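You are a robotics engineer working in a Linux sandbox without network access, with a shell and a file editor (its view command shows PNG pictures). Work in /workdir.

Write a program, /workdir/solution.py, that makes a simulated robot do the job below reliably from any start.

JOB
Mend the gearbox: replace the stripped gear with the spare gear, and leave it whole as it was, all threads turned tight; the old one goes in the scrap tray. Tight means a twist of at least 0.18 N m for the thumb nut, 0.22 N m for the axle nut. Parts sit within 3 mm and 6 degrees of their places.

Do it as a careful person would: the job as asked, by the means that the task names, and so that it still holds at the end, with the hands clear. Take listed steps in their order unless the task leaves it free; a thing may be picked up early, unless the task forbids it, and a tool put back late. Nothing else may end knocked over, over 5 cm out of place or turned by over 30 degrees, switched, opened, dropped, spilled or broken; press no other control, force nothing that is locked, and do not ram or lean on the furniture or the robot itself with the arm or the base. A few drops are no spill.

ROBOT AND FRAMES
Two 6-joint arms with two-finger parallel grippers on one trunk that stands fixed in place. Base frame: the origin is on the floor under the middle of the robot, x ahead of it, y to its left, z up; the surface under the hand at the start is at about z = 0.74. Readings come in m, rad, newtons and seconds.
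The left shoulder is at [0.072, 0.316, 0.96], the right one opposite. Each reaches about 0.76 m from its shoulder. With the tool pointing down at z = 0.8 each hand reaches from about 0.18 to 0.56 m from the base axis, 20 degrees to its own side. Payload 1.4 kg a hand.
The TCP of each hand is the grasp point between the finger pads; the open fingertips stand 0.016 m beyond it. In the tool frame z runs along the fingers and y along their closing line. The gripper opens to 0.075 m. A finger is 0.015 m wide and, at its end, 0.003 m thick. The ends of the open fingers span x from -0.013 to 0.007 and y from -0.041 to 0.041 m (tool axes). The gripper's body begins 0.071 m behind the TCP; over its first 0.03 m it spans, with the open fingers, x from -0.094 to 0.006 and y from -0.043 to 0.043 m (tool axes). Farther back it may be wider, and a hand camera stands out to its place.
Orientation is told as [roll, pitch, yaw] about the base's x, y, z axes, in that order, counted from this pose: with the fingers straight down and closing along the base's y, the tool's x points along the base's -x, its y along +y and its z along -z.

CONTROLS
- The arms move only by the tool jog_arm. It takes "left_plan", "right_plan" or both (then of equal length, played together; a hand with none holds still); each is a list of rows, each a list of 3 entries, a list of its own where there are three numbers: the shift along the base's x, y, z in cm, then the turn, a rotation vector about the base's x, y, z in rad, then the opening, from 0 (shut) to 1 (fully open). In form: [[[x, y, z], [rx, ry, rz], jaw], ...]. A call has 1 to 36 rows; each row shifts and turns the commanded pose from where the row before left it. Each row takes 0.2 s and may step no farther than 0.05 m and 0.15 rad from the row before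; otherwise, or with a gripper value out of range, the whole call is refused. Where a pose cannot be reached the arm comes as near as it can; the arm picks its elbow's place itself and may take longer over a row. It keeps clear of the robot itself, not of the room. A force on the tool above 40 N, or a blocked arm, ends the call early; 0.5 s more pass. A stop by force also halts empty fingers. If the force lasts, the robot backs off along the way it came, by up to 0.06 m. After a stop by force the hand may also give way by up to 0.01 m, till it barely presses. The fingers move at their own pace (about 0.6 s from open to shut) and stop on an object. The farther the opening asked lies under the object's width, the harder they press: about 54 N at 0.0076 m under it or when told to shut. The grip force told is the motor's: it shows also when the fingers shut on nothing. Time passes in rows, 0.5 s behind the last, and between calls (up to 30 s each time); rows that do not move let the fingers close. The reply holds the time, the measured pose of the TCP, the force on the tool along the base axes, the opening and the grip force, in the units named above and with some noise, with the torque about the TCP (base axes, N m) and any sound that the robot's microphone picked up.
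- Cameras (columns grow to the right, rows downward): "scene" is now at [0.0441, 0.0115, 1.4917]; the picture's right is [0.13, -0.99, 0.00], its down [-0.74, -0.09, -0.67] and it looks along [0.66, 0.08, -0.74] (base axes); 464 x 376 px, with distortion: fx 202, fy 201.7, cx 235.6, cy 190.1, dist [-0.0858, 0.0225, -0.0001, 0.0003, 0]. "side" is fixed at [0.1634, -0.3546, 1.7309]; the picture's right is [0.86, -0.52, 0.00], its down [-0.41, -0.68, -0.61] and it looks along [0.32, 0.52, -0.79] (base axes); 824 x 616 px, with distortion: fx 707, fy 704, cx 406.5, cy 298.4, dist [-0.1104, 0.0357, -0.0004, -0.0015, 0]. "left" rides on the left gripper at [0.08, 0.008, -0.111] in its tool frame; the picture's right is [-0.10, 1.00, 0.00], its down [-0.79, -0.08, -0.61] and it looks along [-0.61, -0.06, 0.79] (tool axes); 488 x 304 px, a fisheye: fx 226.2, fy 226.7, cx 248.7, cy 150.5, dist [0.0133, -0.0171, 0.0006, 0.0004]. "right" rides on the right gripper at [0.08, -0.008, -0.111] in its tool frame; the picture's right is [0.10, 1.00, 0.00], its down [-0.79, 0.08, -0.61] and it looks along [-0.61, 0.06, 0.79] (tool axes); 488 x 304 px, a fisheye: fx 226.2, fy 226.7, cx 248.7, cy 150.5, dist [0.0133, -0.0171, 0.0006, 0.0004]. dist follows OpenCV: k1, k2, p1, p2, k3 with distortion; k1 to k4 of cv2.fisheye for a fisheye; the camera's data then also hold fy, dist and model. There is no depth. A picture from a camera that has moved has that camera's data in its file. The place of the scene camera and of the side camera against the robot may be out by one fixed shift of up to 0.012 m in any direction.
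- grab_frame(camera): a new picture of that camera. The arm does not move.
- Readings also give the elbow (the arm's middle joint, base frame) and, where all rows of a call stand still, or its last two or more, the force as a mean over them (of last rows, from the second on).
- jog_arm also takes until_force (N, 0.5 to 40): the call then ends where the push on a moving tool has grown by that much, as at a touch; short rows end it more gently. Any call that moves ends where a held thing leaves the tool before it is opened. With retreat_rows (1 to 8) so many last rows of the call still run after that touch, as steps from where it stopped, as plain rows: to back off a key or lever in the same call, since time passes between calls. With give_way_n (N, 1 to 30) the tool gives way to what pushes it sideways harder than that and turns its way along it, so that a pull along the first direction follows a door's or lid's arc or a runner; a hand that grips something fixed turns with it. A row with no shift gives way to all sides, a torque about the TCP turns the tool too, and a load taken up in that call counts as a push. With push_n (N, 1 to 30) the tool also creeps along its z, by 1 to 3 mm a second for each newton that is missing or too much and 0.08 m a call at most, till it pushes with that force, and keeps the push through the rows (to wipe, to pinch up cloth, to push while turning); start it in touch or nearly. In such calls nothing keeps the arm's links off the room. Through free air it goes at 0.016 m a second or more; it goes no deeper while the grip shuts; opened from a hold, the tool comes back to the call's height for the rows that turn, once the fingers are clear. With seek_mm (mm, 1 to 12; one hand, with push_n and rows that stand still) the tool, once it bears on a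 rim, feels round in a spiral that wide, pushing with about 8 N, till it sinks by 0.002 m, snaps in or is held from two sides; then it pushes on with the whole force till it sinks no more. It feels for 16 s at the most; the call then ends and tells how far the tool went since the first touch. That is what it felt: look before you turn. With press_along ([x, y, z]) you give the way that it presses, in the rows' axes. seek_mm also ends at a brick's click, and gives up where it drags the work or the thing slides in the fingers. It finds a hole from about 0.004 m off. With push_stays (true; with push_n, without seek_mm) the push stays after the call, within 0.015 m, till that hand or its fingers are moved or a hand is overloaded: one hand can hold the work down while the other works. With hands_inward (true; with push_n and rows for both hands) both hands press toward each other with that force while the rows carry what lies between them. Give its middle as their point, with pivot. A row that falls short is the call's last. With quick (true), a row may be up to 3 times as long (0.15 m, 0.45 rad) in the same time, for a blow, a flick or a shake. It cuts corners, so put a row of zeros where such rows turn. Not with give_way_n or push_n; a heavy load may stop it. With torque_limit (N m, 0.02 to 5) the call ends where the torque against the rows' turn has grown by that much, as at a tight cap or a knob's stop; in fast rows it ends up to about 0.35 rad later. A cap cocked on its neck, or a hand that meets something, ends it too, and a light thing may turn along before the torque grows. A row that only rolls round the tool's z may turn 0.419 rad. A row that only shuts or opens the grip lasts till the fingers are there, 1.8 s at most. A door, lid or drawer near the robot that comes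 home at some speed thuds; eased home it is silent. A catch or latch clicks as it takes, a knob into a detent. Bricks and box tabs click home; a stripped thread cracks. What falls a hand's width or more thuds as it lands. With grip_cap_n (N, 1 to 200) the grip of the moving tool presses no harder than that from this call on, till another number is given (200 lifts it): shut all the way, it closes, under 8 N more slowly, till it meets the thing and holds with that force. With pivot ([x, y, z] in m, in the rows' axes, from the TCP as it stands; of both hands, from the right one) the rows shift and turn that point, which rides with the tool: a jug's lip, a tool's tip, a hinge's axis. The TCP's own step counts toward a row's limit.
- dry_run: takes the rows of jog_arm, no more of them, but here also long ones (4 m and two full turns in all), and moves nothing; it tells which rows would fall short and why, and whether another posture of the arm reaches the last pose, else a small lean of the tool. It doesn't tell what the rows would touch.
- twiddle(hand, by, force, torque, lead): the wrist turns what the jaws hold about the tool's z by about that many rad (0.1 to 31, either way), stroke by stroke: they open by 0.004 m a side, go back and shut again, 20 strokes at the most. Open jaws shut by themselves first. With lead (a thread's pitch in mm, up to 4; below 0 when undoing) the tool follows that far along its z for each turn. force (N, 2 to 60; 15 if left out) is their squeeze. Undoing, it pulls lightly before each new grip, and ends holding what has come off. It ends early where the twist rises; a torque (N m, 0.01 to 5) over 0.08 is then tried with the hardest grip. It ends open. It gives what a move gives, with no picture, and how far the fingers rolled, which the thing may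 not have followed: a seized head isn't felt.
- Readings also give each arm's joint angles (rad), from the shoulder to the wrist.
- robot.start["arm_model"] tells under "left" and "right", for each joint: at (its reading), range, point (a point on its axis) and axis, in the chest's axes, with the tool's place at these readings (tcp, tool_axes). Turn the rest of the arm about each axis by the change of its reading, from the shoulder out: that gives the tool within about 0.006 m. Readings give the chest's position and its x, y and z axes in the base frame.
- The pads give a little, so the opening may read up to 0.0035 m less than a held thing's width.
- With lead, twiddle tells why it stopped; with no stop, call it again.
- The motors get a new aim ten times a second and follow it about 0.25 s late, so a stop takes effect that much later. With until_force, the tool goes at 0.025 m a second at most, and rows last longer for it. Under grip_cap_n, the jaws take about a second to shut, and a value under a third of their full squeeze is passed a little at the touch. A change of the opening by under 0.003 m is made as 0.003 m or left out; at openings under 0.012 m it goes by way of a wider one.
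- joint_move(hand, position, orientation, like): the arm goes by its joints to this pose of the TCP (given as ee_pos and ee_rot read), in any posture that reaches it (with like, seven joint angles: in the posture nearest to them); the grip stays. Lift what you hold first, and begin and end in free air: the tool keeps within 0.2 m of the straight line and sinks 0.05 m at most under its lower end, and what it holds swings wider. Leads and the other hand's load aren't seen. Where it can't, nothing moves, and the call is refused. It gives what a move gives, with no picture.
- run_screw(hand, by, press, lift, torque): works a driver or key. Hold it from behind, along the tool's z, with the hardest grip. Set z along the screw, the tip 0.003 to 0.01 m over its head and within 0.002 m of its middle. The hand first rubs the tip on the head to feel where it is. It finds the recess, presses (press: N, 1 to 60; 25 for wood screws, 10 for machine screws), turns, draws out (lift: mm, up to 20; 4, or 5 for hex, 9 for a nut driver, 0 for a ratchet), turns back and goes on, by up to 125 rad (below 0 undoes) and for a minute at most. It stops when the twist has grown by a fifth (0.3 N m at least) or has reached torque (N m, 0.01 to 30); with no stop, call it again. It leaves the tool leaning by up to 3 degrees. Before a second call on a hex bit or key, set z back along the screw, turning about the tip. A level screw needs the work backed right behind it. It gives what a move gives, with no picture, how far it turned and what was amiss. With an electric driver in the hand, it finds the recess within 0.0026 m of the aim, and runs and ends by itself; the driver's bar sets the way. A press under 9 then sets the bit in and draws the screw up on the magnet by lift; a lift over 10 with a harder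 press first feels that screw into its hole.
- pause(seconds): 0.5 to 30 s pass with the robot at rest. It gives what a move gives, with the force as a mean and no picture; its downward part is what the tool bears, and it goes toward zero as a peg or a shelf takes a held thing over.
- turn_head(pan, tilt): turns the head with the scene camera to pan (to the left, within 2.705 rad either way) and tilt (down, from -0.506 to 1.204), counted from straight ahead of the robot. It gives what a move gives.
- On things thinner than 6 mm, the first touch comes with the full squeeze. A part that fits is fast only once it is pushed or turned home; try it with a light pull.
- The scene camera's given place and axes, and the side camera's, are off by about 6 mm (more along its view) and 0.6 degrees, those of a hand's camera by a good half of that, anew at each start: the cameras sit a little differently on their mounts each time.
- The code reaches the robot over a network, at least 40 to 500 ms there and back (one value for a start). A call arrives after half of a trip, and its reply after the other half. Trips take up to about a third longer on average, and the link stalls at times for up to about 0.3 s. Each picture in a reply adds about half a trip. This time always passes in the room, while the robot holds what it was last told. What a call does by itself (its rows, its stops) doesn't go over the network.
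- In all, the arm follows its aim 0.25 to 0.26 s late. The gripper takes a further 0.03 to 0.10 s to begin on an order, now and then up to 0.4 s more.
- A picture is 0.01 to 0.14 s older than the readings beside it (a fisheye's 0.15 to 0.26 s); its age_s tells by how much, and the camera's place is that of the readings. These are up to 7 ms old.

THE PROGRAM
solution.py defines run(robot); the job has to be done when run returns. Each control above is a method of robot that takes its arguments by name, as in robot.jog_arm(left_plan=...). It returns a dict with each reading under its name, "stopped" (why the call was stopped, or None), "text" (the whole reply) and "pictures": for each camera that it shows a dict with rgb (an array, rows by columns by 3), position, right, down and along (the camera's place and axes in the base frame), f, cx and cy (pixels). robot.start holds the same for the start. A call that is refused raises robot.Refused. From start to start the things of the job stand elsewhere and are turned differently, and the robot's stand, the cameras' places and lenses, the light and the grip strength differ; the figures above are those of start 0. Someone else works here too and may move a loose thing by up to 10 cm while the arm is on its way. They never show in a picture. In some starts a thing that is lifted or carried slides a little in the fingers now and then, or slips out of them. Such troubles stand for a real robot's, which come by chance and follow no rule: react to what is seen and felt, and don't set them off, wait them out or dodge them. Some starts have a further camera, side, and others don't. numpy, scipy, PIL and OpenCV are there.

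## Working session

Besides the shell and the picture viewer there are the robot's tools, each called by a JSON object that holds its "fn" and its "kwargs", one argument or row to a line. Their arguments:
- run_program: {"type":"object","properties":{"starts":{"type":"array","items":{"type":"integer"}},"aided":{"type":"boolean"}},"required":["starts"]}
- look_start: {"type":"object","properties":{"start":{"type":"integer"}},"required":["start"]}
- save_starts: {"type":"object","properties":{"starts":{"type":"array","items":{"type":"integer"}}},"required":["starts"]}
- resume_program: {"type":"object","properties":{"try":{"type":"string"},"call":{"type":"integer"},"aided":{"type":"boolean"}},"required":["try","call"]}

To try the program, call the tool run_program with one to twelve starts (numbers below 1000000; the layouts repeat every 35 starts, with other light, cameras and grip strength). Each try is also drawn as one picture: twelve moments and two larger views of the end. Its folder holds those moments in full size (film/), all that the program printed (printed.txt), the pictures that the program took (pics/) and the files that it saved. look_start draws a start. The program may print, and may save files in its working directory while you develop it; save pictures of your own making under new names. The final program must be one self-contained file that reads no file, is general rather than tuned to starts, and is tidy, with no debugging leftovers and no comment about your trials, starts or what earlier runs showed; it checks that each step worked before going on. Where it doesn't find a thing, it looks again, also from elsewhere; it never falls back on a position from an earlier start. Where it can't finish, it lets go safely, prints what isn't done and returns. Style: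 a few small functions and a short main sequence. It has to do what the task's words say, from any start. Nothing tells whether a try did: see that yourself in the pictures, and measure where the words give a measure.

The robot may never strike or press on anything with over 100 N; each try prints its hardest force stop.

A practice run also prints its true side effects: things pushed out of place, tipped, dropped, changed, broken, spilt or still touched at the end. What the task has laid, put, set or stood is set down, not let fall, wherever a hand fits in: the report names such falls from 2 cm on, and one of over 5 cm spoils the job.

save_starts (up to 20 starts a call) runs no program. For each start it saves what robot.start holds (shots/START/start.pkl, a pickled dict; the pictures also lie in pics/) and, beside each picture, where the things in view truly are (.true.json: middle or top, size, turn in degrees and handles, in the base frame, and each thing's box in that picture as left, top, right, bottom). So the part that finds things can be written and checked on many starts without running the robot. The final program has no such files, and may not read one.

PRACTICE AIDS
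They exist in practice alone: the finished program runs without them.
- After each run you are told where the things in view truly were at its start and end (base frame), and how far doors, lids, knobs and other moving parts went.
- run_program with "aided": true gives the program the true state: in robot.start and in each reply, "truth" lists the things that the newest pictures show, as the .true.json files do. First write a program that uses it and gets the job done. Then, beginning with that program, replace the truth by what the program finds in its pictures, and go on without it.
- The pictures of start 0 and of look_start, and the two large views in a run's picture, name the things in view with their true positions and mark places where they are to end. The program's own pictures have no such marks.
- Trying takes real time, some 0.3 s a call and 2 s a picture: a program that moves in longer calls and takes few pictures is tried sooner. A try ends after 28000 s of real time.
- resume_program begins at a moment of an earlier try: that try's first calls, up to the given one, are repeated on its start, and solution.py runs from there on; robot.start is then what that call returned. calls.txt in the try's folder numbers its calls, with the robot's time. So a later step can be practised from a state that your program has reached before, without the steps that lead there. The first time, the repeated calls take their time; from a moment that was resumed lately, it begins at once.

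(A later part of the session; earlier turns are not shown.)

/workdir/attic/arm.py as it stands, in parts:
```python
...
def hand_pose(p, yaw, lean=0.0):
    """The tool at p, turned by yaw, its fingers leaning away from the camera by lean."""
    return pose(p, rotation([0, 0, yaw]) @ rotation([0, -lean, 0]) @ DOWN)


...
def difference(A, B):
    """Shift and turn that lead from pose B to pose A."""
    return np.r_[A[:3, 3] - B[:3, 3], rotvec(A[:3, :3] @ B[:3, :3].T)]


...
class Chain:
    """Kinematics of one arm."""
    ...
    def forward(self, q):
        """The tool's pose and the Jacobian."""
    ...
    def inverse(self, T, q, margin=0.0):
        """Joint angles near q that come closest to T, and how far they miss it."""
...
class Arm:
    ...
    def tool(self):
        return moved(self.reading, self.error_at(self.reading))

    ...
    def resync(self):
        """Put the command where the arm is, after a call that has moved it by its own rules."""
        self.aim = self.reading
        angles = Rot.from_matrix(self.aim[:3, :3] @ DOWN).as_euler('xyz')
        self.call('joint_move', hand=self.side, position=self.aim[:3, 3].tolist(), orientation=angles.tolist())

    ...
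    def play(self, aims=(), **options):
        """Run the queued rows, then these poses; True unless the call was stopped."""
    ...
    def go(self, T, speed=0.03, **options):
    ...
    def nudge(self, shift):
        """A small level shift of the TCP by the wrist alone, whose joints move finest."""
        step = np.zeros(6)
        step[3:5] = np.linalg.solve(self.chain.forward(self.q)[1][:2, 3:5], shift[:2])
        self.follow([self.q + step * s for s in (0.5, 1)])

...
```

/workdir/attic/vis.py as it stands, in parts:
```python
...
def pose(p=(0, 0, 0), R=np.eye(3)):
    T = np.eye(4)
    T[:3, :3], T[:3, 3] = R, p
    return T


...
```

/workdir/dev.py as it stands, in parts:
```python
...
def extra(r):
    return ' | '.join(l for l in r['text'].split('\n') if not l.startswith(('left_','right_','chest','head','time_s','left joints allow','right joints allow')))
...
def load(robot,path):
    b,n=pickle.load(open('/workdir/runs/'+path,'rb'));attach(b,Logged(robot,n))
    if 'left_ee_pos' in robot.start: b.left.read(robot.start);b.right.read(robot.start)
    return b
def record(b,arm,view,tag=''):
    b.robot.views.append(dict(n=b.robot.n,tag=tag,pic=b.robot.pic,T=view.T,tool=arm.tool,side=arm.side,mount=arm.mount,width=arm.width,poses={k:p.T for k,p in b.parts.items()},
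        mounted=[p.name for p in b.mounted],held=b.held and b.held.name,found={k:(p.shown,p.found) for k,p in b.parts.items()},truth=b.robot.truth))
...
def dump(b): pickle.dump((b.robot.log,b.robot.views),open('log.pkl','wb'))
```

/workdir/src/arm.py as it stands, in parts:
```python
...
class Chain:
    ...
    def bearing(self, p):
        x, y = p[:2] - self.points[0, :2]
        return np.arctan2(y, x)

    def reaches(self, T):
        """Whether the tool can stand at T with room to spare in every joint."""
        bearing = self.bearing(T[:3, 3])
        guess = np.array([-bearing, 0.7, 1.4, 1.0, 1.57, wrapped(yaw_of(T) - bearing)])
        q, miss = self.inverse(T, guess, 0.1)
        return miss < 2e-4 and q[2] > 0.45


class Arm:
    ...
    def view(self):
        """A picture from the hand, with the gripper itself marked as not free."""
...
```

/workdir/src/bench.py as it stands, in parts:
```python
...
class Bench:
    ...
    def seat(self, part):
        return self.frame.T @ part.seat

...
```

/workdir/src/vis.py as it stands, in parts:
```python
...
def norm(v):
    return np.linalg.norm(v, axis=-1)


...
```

{"fn": "resume_program", "kwargs": {
  "try": "017_start0",
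  "call": 840,
  "aided": true
}}

```text
start 0: the program ran to its end; ended at 2090 s after 45 calls; force stops 0; side effects: drive gear is still touched; picture: runs/018_start0/film.png
truly, at the start (base frame, m): spare gear middle [0.614, 0.213, 0.754], turned -5.0 degrees; output gear middle [0.507, 0.35, 0.827], turned -90.0 degrees; drive wheel middle [0.507, 0.35, 0.854], turned -90.0 degrees; bearing bridge middle [0.507, 0.317, 0.809], turned -90.0 degrees; spacer middle [0.507, 0.35, 0.877], turned -90.0 degrees; thumb nut middle [0.507, 0.398, 0.821], turned -90.0 degrees; thumb nut middle [0.507, 0.237, 0.821], turned -90.0 degrees; axle nut middle [0.507, 0.35, 0.891], turned -90.0 degrees; stripped gear middle [0.507, 0.307, 0.786], turned -90.0 degrees; scrap tray top [0.54, -0.203, 0.744], turned -88.0 degrees; scrap tray middle [0.54, -0.203, 0.754], turned -88.0 degrees
truly, at the end (base frame, m): spare gear middle [0.506, 0.306, 0.849], turned -90.0 degrees; output gear middle [0.408, 0.253, 0.779], turned 180.0 degrees; drive wheel middle [0.291, 0.357, 0.769], turned 179.0 degrees; bearing bridge middle [0.39, 0.061, 0.745], turned 0.0 degrees; spacer middle [0.399, 0.517, 0.744], turned -180.0 degrees; thumb nut middle [0.294, 0.153, 0.747], turned -67.0 degrees; thumb nut middle [0.376, 0.151, 0.747], turned 81.0 degrees; axle nut middle [0.345, 0.345, 0.749], turned 100.0 degrees; stripped gear middle [0.482, 0.01, 0.754], turned 2.0 degrees; scrap tray top [0.54, -0.203, 0.744], turned -88.0 degrees; scrap tray middle [0.54, -0.203, 0.754], turned -88.0 degrees; leaflet middle [0.844, 0.204, 0.873], turned -92.0 degrees
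cal 0.6175457752583298 [-2.  -0.8 -0.   1.1  2.3  1. ]
851 look  err [  2.2   0.1   0.6  14.5 -10.5 -25.7] {'frame': (301, np.float64(0.79)), 'pinion': (40, np.float64(0.68))} hand  
855 look hover err [ -0.8  -0.5   1.4  18.4 -13.8 -13. ] {'frame': (205, np.float64(0.76)), 'pinion': (38, np.float64(0.65)), 'spare gear': (98, np.float64(0.78))} hand  
856 look hover err [ -0.8  -0.5   1.4  18.7 -14.1 -12.8] {'frame': (205, np.float64(0.76)), 'pinion': (37, np.float64(0.64)), 'spare gear': (98, np.float64(0.78))} hand  
[614.4 212.4 740. ] -4.802329413012849 [(array([614., 213., 754.]), -5.0, 0)]
860 look at err [-0.8 -0.4  1.4 23.  -9.  -5.5] {'frame': (163, np.float64(0.7)), 'pinion': (24, np.float64(0.57)), 'spare gear': (101, np.float64(0.63))} hand  
width 27.400000000000002
863 look held err [ -1.1  -1.7   0.4  18.7  -5.9 -14.7] {'frame': (217, np.float64(0.69)), 'pinion': (36, np.float64(0.76)), 'spare gear': (81, np.float64(0.55))} hand [13.9 -0.3 30.6] [-506.3    3. ]
866 look  err [ -0.7   0.3   1.4  22.7  -8.  -19. ] {'frame': (369, np.float64(0.6)), 'pinion': (26, np.float64(0.57)), 'spare gear': (81, np.float64(0.61))} hand [13.8 -0.2 30.7] [-507.8    2.4]
down [-0.2  0.5 -1.2  3.5  5.9  0.7] [-0.1 -0.1  5.2]
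873 look hover err [  3.3   0.6   0.5  15.7 -15.7 -21.1] {'frame': (368, np.float64(0.78)), 'pinion': (38, np.float64(0.72)), 'spare gear': (111, np.float64(0.78))} hand  
874 look hover err [  3.4   0.6   0.5  15.9 -15.9 -21. ] {'frame': (368, np.float64(0.79)), 'pinion': (38, np.float64(0.71)), 'spare gear': (111, np.float64(0.78))} hand  
[529.4 128.9 740. ] -5.350784545364618 [(array([529., 129., 754.]), -5.0, 0)]
878 look at err [  1.    0.9  -0.9  16.1 -12.8 -18.6] {'frame': (234, np.float64(0.81)), 'pinion': (43, np.float64(0.73)), 'spare gear': (115, np.float64(0.65))} hand  
width 27.599999999999998
881 look held err [  1.   -0.3  -0.9  13.8  -7.6 -23.1] {'frame': (310, np.float64(0.82)), 'pinion': (46, np.float64(0.76)), 'spare gear': (101, np.float64(0.7))} hand [ 3.3 -0.3 32.3] [-48.9  -1.9]
884 look over err [  1.   -1.4   2.6  10.8 -15.4 -26.9] {'frame': (219, np.float64(0.71)), 'pinion': (0, np.float64(0.0)), 'spare gear': (97, np.float64(0.51))} hand [ 3.  -0.2 32.9] [-54.6  -1. ]
[(array([506., 306., 849.]), -90.0, 0)] [506.1 306.  833.6]
checkpoint  885
```

```bash
cd /workdir; cat > solution.py <<'E'
import sys;sys.path.insert(0,'/workdir')
from dev import *
from bench import *
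R=np.radians
def run(robot):
    b=load(robot,'018_start0/state_885.pkl');arm=b.left;P=b.parts;lg=b.robot;g=b.held
    def st(tag):
        T=arm.tool@b.in_hand;d=difference(T,b.seat(g))*1e3
        print(lg.n,'t%.0f'%lg.last['time_s'],tag,d,'F',arm.force,arm.torque*1e3,'aim',difference(arm.aim,arm.reading)[:3]*1e3,extra(lg.last)[:200])
    def look(tag=''):
        v=b.look(arm);record(b,arm,v,tag);st('look '+tag+' hand %s %s'%(b.in_hand[:3,3]*1e3,b.in_hand[:2,2]*1e3))
    def goal(h,off=(0,0)): return pose([off[0],off[1],h])@b.seat(g)@inv(b.in_hand)
    try:
        for off in((0,0),(.002,0),(0,.002),(-.003,-.002)):
            print('--- off',off)
            arm.go(goal(.043,off),speed=.006);st('hover');look()
            for i in range(3):
                e=(b.seat(g)[:3,3]+[*off,0]-(arm.tool@b.in_hand)[:3,3])
                if norm(e[:2])<.0004: break
                arm.nudge(e);st('nudge')
            arm.resync();look()
            arm.play([arm.aim]*2,push_n=8,seek_mm=4);st('seek');look('after');arm.resync();st('resync')
            arm.go(goal(.06),speed=.008);st('up');arm.resync();look()
    finally:
        dump(b)
E
```

```text
(no output)
```

{"fn": "resume_program", "kwargs": {
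  "try": "018_start0",
  "call": 885,
  "aided": true
}}

```text
start 0: the program ran to its end; ended at 2223 s after 48 calls; force stops 0; side effects: drive gear is still touched; picture: runs/019_start0/film.png
truly, at the start (base frame, m): spare gear middle [0.614, 0.213, 0.754], turned -5.0 degrees; output gear middle [0.507, 0.35, 0.827], turned -90.0 degrees; drive wheel middle [0.507, 0.35, 0.854], turned -90.0 degrees; bearing bridge middle [0.507, 0.317, 0.809], turned -90.0 degrees; spacer middle [0.507, 0.35, 0.877], turned -90.0 degrees; thumb nut middle [0.507, 0.398, 0.821], turned -90.0 degrees; thumb nut middle [0.507, 0.237, 0.821], turned -90.0 degrees; axle nut middle [0.507, 0.35, 0.891], turned -90.0 degrees; stripped gear middle [0.507, 0.307, 0.786], turned -90.0 degrees; scrap tray top [0.54, -0.203, 0.744], turned -88.0 degrees; scrap tray middle [0.54, -0.203, 0.754], turned -88.0 degrees
truly, at the end (base frame, m): spare gear middle [0.508, 0.308, 0.844], turned -90.0 degrees; output gear middle [0.408, 0.253, 0.779], turned 180.0 degrees; drive wheel middle [0.291, 0.357, 0.769], turned 179.0 degrees; bearing bridge middle [0.39, 0.061, 0.745], turned 0.0 degrees; spacer middle [0.399, 0.517, 0.744], turned -180.0 degrees; thumb nut middle [0.294, 0.153, 0.747], turned -67.0 degrees; thumb nut middle [0.376, 0.151, 0.747], turned 81.0 degrees; axle nut middle [0.345, 0.345, 0.749], turned 100.0 degrees; stripped gear middle [0.482, 0.01, 0.754], turned 2.0 degrees; scrap tray top [0.54, -0.203, 0.744], turned -88.0 degrees; scrap tray middle [0.54, -0.203, 0.754], turned -88.0 degrees; leaflet middle [0.844, 0.204, 0.873], turned -92.0 degrees
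 nudge [-0.8  2.7 42.1  6.4  0.1  9.2] F [ 0.2  0.1 -0.2] [30.  0.  0.] aim [ 0.9 -0.6  0. ] 
915 t2169 nudge [-0.5  2.1 42.   4.2 -1.4  9.1] F [-0.3 -0.9 -0.3] [60. 30.  0.] aim [ 5.1 -3.2 -0.6] 
917 t2170 look  hand [ 3.6  0.1 32.9] [-79.2 -16.7] [-0.8  2.3 41.7  8.6 -1.9  9.2] F [-0.5 -0.7  0.9] [-10.  10.   0.] aim [ 0.2 -0.5 -0.1] 
918 t2189 seek [  1.7   2.   38.2  44.5 -96.4   6.8] F [3.8 0.2 8.6] [ 0. 50.  0.] aim [0.8 1.  3.5] the left tool went since the first touch: [0.0004, 0.0001, 0.0004]
919 t2189 look after hand [ 3.7  0.  32.7] [-77.7 -13.9] [  2.1   3.7  40.4  48.9 -93.5  11.2] F [3.8 0.2 8.6] [ 0. 50.  0.] aim [0.8 1.  3.5] the left tool went since the first touch: [0.0004, 0.0001, 0.0004]
920 t2190 resync [  3.1   4.9  40.9  52.6 -96.7  12.3] F [-0.1 -1.3  2.1] [-20. -20. -10.] aim [-0.9 -1.  -0.5] 
921 t2192 up [-1.3  1.4 56.7 -1.9  7.   5.7] F [-4.   0.4 -0.2] [ 50. -70.  20.] aim [-1.2  0.1 -4.7] 
923 t2193 look  hand [ 3.5 -0.  33.1] [-77.2 -15. ] [-0.8 -2.  55.1 -2.2  1.9  0.2] F [-0.9  0.7 -0.4] [-20. -60. -30.] aim [-0.8  0.3 -0.3] 
--- off (-0.003, -0.002)
924 t2196 hover [-2.6 -1.6 45.8  0.9  0.1 -0.1] F [ 2.2 -0.4 -0.6] [-30.  90. -20.] aim [ 1.   2.3 -5.1] 
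925 t2196 look  hand [ 3.3  0.1 33.3] [-76.8 -17.6] [-2.7 -1.7 45.4 -9.  -0.1  3.3] F [ 2.2 -0.4 -0.6] [-30.  90. -20.] aim [ 1.   2.3 -5.1] 
927 t2197 look  hand [ 3.3  0.1 33.4] [-76.9 -17.9] [-2.9 -1.8 45.2 -8.5 -1.2  4.6] F [-0.3 -0.1  0.4] [-50.  10.  30.] aim [ 0.1  0.5 -0.2] 
928 t2217 seek [  0.1  -2.1  -1.8   0.1 -20.    0.5] F [ 0.2 -1.5  2.9] [  0. -10.   0.] aim [-2.2  1.1 46.8] the left tool went since the first touch: [0.0038, 0.0004, -0.0401] | stopped in row 2 (left hand): it sank and bears again, or is held from two sides; the commanded pose is now the measured one
929 t2217 look after hand [ 3.3 -0.3 33.1] [-75.  -14.8] [ -0.3  -1.   -1.3  13.3 -21.5   1. ] F [ 0.2 -1.5  2.9] [  0. -10.   0.] aim [-2.2  1.1 46.8] the left tool went since the first touch: [0.0038, 0.0004, -0.0401] | stopped in row 2 (left hand): it sank and bears again, or is held from two sides; the commanded pose is now the measured one
930 t2218 resync [ -0.2  -0.5  -1.   13.6 -21.8   1.5] F [-0.4  0.3 -0.3] [ 20. -30.  40.] aim [ 0.  -0.5 -0.3] 
931 t2222 up [-0.3  1.3 57.7 -0.4  2.8  7.4] F [ 0.  -0.2 -2.1] [  0. -60.  10.] aim [ 3.8  0.  21.5] 
933 t2222 look  hand [ 3.5 -0.  32.8] [-74.8 -13.6] [ 1.1 -0.2 57.1 -5.8  5.5 10.1] F [-0.5 -0.4 -0.7] [ 30.   0. -20.] aim [-0.8 -0.1  0.6]
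```

```bash
cd /workdir; cat runs/019*/printed.txt
```

```text
--- off (0, 0)
886 t2092 hover [-0.4  0.9 42.4 -6.4  8.1  6.4] F [ 0.4 -0.3  1.9] [50. 50. 20.] aim [ -1.7   0.4 -14.5] 
887 t2092 look  hand [ 3.  -0.3 32.9] [-58.3  -2. ] [-0.5  0.4 42.9  8.6  0.8  9.9] F [ 0.4 -0.3  1.9] [50. 50. 20.] aim [ -1.7   0.4 -14.5] 
888 t2094 nudge [-0.6  0.  42.6 10.5 -0.4  9.6] F [-1.7  0.6  0. ] [10.  0. 20.] aim [ 5.2 -0.2  0.1] 
889 t2096 nudge [-0.8 -0.4 42.9 12.1 -0.2  8.9] F [-1.7  0.1  0.8] [ 30.  10. -30.] aim [ 5.4  0.2 -0.4] 
890 t2097 nudge [-0.6  0.1 43.  14.1 -1.7  9.2] F [ 0.5 -0.2 -0.4] [-30. 120.   0.] aim [5.5 2.4 0.4] 
892 t2098 look  hand [ 3.1 -0.2 32.8] [-60.6  -5.8] [-0.6  0.5 42.  11.9 -3.8 13.5] F [ 0.1 -0.1 -0.7] [ 10. -10.  20.] aim [0.3 0.5 0.1] 
893 t2120 seek [ 0.4  0.9 -1.9  9.5  7.3 13.7] F [ 0.4 -1.9 10.6] [ 30.   0. -10.] aim [-1.1  0.  44. ] the left tool went since the first touch: [0.0003, -0.0001, 0.0]
894 t2120 look after hand [ 3.2 -0.3 32.5] [-60.9  -9.7] [-0.2 -0.4 -0.6 17.5  2.6  2.8] F [ 0.4 -1.9 10.6] [ 30.   0. -10.] aim [-1.1  0.  44. ] the left tool went since the first touch: [0.0003, -0.0001, 0.0]
895 t2121 resync [-0.7 -1.2  0.5 16.5  3.4  2.2] F [-0.7 -0.4  3.7] [  20. -100.  -10.] aim [ 0.4  0.8 -1.1] 
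896 t2125 up [-1.7  0.8 56.7 -2.4  2.2  7.2] F [ 0.6 -0.3 -2. ] [ 30. -40.  30.] aim [ 5.3  0.5 22.5] 
898 t2126 look  hand [ 3.1 -0.2 32.7] [-55.7  -4.3] [  0.    1.1  56.1 -11.2   6.7  12.3] F [-0.2 -0.4 -0.2] [ 20.   0. -20.] aim [-1.1  0.2 -0.6] 
--- off (0.002, 0)
899 t2128 hover [ 1.9 -0.8 42.9 -0.1  3.7 -0.6] F [-0.1  0.   1. ] [-40.  80.  60.] aim [ -1.4  -0.6 -14.1] 
900 t2128 look  hand [ 3.  -0.3 32.9] [-55.7   3.2] [ 1.6  0.8 43.8 -5.8 10.6  4.7] F [-0.1  0.   1. ] [-40.  80.  60.] aim [ -1.4  -0.6 -14.1] 
901 t2130 nudge [  1.5   0.4  44.1 -11.8  10.7   7.6] F [0.8 0.2 0.4] [ 30.  20. -10.] aim [ 0.3 -3.4 -0.9] 
902 t2132 nudge [  1.7   0.2  44.  -12.8  10.    7.6] F [0.1 1.  0.7] [50. 90. 20.] aim [ 4.8 -3.3 -0.6] 
904 t2133 look  hand [ 3.  -0.3 32.8] [-54.1   5.6] [ 1.5  0.5 43.6 -9.5 12.9  3.1] F [ 0.1  0.6 -0.4] [-10.  10. -10.] aim [ 0.2 -0.7 -0.1] 
905 t2155 seek [-0.6  0.6 -1.4 -7.9 32.   8.9] F [-4.2 -1.3  8.8] [100. -70.  10.] aim [ 1.6 -0.8 44.9] the left tool went since the first touch: [0.0002, -0.0001, 0.0]
906 t2155 look after hand [ 3.  -0.5 33. ] [-58.6   0.5] [-0.7 -1.  -1.1  5.9 23.3 -0.2] F [-4.2 -1.3  8.8] [100. -70.  10.] aim [ 1.6 -0.8 44.9] the left tool went since the first touch: [0.0002, -0.0001, 0.0]
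907 t2156 resync [-0.9 -1.4 -0.1  6.1 23.2  0.2] F [-1.5 -0.7  3.3] [  90. -270.    0.] aim [ 0.2  0.4 -1. ] 
908 t2160 up [  6.4  -1.7  71.6 -19.  -34.7  -1.1] F [ 0.3 -1.  -1.2] [ 40. -40. -10.] aim [-1.6  2.4  7.6] 
910 t2161 look  hand [ 3.4 -0.1 33.1] [-70.1 -14.4] [  7.5  -0.8  70.4 -24.  -44.4   1.2] F [ 0.1 -0.7 -1.5] [ 20. -20. -10.] aim [-0.5  0.3  0.2] 
--- off (0, 0.002)
911 t2164 hover [-1.3  1.  41.3 -0.3  3.9 -4.1] F [-0.1 -0.6  0.8] [-10.  60. -40.] aim [ -0.7  -0.4 -12.5] 
912 t2164 look  hand [ 3.5  0.1 32.9] [-76.5 -15.4] [-0.9  2.4 41.9  8.7  0.4  7. ] F [-0.1 -0.6  0.8] [-10.  60. -40.] aim [ -0.7  -0.4 -12.5] 
913 t2166 nudge [-0.5  1.8 42.1  4.1 -1.5  8.9] F [0.4 0.  0.3] [ 10.  50. -30.] aim [ 5.1 -3.  -0.9] 
914 t2168 nudge [-0.8  2.7 42.1  6.4  0.1  9.2] F [ 0.2  0.1 -0.2] [30.  0.  0.] aim [ 0.9 -0.6  0. ] 
915 t2169 nudge [-0.5  2.1 42.   4.2 -1.4  9.1] F [-0.3 -0.9 -0.3] [60. 30.  0.] aim [ 5.1 -3.2 -0.6] 
917 t2170 look  hand [ 3.6  0.1 32.9] [-79.2 -16.7] [-0.8  2.3 41.7  8.6 -1.9  9.2] F [-0.5 -0.7  0.9] [-10.  10.   0.] aim [ 0.2 -0.5 -0.1] 
918 t2189 seek [  1.7   2.   38.2  44.5 -96.4   6.8] F [3.8 0.2 8.6] [ 0. 50.  0.] aim [0.8 1.  3.5] the left tool went since the first touch: [0.0004, 0.0001, 0.0004]
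919 t2189 look after hand [ 3.7  0.  32.7] [-77.7 -13.9] [  2.1   3.7  40.4  48.9 -93.5  11.2] F [3.8 0.2 8.6] [ 0. 50.  0.] aim [0.8 1.  3.5] the left tool went since the first touch: [0.0004, 0.0001, 0.0004]
920 t2190 resync [  3.1   4.9  40.9  52.6 -96.7  12.3] F [-0.1 -1.3  2.1] [-20. -20. -10.] aim [-0.9 -1.  -0.5] 
921 t2192 up [-1.3  1.4 56.7 -1.9  7.   5.7] F [-4.   0.4 -0.2] [ 50. -70.  20.] aim [-1.2  0.1 -4.7] 
923 t2193 look  hand [ 3.5 -0.  33.1] [-77.2 -15. ] [-0.8 -2.  55.1 -2.2  1.9  0.2] F [-0.9  0.7 -0.4] [-20. -60. -30.] aim [-0.8  0.3 -0.3] 
--- off (-0.003, -0.002)
924 t2196 hover [-2.6 -1.6 45.8  0.9  0.1 -0.1] F [ 2.2 -0.4 -0.6] [-30.  90. -20.] aim [ 1.   2.3 -5.1] 
925 t2196 look  hand [ 3.3  0.1 33.3] [-76.8 -17.6] [-2.7 -1.7 45.4 -9.  -0.1  3.3] F [ 2.2 -0.4 -0.6] [-30.  90. -20.] aim [ 1.   2.3 -5.1] 
927 t2197 look  hand [ 3.3  0.1 33.4] [-76.9 -17.9] [-2.9 -1.8 45.2 -8.5 -1.2  4.6] F [-0.3 -0.1  0.4] [-50.  10.  30.] aim [ 0.1  0.5 -0.2] 
928 t2217 seek [  0.1  -2.1  -1.8   0.1 -20.    0.5] F [ 0.2 -1.5  2.9] [  0. -10.   0.] aim [-2.2  1.1 46.8] the left tool went since the first touch: [0.0038, 0.0004, -0.0401] | stopped in row 2 (left hand): it sank and bears again, or is held from two sides; the commanded pose is now the measured one
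929 t2217 look after hand [ 3.3 -0.3 33.1] [-75.  -14.8] [ -0.3  -1.   -1.3  13.3 -21.5   1. ] F [ 0.2 -1.5  2.9] [  0. -10.   0.] aim [-2.2  1.1 46.8] the left tool went since the first touch: [0.0038, 0.0004, -0.0401] | stopped in row 2 (left hand): it sank and bears again, or is held from two sides; the commanded pose is now the measured one
930 t2218 resync [ -0.2  -0.5  -1.   13.6 -21.8   1.5] F [-0.4  0.3 -0.3] [ 20. -30.  40.] aim [ 0.  -0.5 -0.3] 
931 t2222 up [-0.3  1.3 57.7 -0.4  2.8  7.4] F [ 0.  -0.2 -2.1] [  0. -60.  10.] aim [ 3.8  0.  21.5] 
933 t2222 look  hand [ 3.5 -0.  32.8] [-74.8 -13.6] [ 1.1 -0.2 57.1 -5.8  5.5 10.1] F [-0.5 -0.4 -0.7] [ 30.   0. -20.] aim [-0.8 -0.1  0.6] 
```

```bash
cd /workdir
cat > tmp/treach.py <<'E'
import sys;sys.path.insert(0,'/workdir/src')
from bench import *
import pickle
st=pickle.load(open('/workdir/shots/0/start.pkl','rb'));c=Chain(st,'left')
for g in((.507,.35),(.507,.25),(.507,.15),(.457,.4),(.457,.25)):
    for z in(.902,.912,.945):
        out=''
        for yaw in np.radians(np.arange(-130,131,10)):
            T=hand_pose([*g,z],yaw);b=c.bearing(T[:3,3]);q,m=c.inverse(T,np.array([-b,.7,1.4,1,1.57,yaw-b]),.03)
            e=norm(difference(c.forward(q)[0],T)[3:]);out+=' .' if c.reaches(T) else '%2d'%min(99,round(np.degrees(e)))
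            out+=' '
        print(g,z,out)
E
python tmp/treach.py
```

```text
(0.507, 0.35) 0.902 14  5  .  .  .  .  .  .  .  .  0  0  0  0  0  0  0  0  .  .  .  .  .  .  .  .  2 
(0.507, 0.35) 0.912 14  5  .  .  .  .  .  .  .  0  0  0  1  1  1  1  1  0  0  .  .  .  .  .  .  .  2 
(0.507, 0.35) 0.945 14  5  .  .  0  0  0  1  2  3  4  4  5  5  5  5  4  4  3  2  1  1  0  0  .  .  2 
(0.507, 0.25) 0.902  2  .  .  .  .  .  .  .  .  0  0  0  0  0  0  0  0  .  .  .  .  .  .  .  .  5 14 
(0.507, 0.25) 0.912  2  .  .  .  .  .  .  .  0  0  1  1  1  1  1  0  0  0  .  .  .  .  .  .  .  5 14 
(0.507, 0.25) 0.945  2  .  .  0  0  1  1  2  3  4  4  5  5  5  5  4  4  3  2  1  0  0  0  .  .  5 14 
(0.507, 0.15) 0.902  .  .  .  .  0  0  1  2  3  3  4  4  4  4  3  2  1  0  0  .  .  .  .  0  7 16 26 
(0.507, 0.15) 0.912  .  .  .  0  0  1  2  3  4  4  5  5  5  5  4  3  2  1  0  0  .  .  .  0  7 16 26 
(0.507, 0.15) 0.945  0  1  2  3  4  5  6  7  7  8  8  9  9  8  8  7  6  5  4  3  2  1  0  0  7 16 26 
(0.457, 0.4) 0.902 20 11  2  .  .  .  .  .  .  .  .  .  .  .  .  .  .  .  .  .  .  .  .  .  .  .  . 
(0.457, 0.4) 0.912 20 11  2  .  .  .  .  .  .  .  .  .  .  .  .  .  .  .  .  .  .  .  .  .  .  .  . 
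(0.457, 0.4) 0.945 20 11  2  .  .  .  .  .  .  .  .  .  0  0  0  0  0  0  .  .  .  .  .  .  .  .  . 
(0.457, 0.25) 0.902  1  .  .  .  .  .  .  .  .  .  .  .  .  .  .  .  .  .  .  .  .  .  .  .  .  5 14 
(0.457, 0.25) 0.912  1  .  .  .  .  .  .  .  .  .  .  .  .  .  .  .  .  .  .  .  .  .  .  .  .  5 14 
(0.457, 0.25) 0.945  1  .  .  .  .  .  .  .  .  .  .  .  .  .  .  .  .  .  .  .  .  .  .  .  .  5 14 
```

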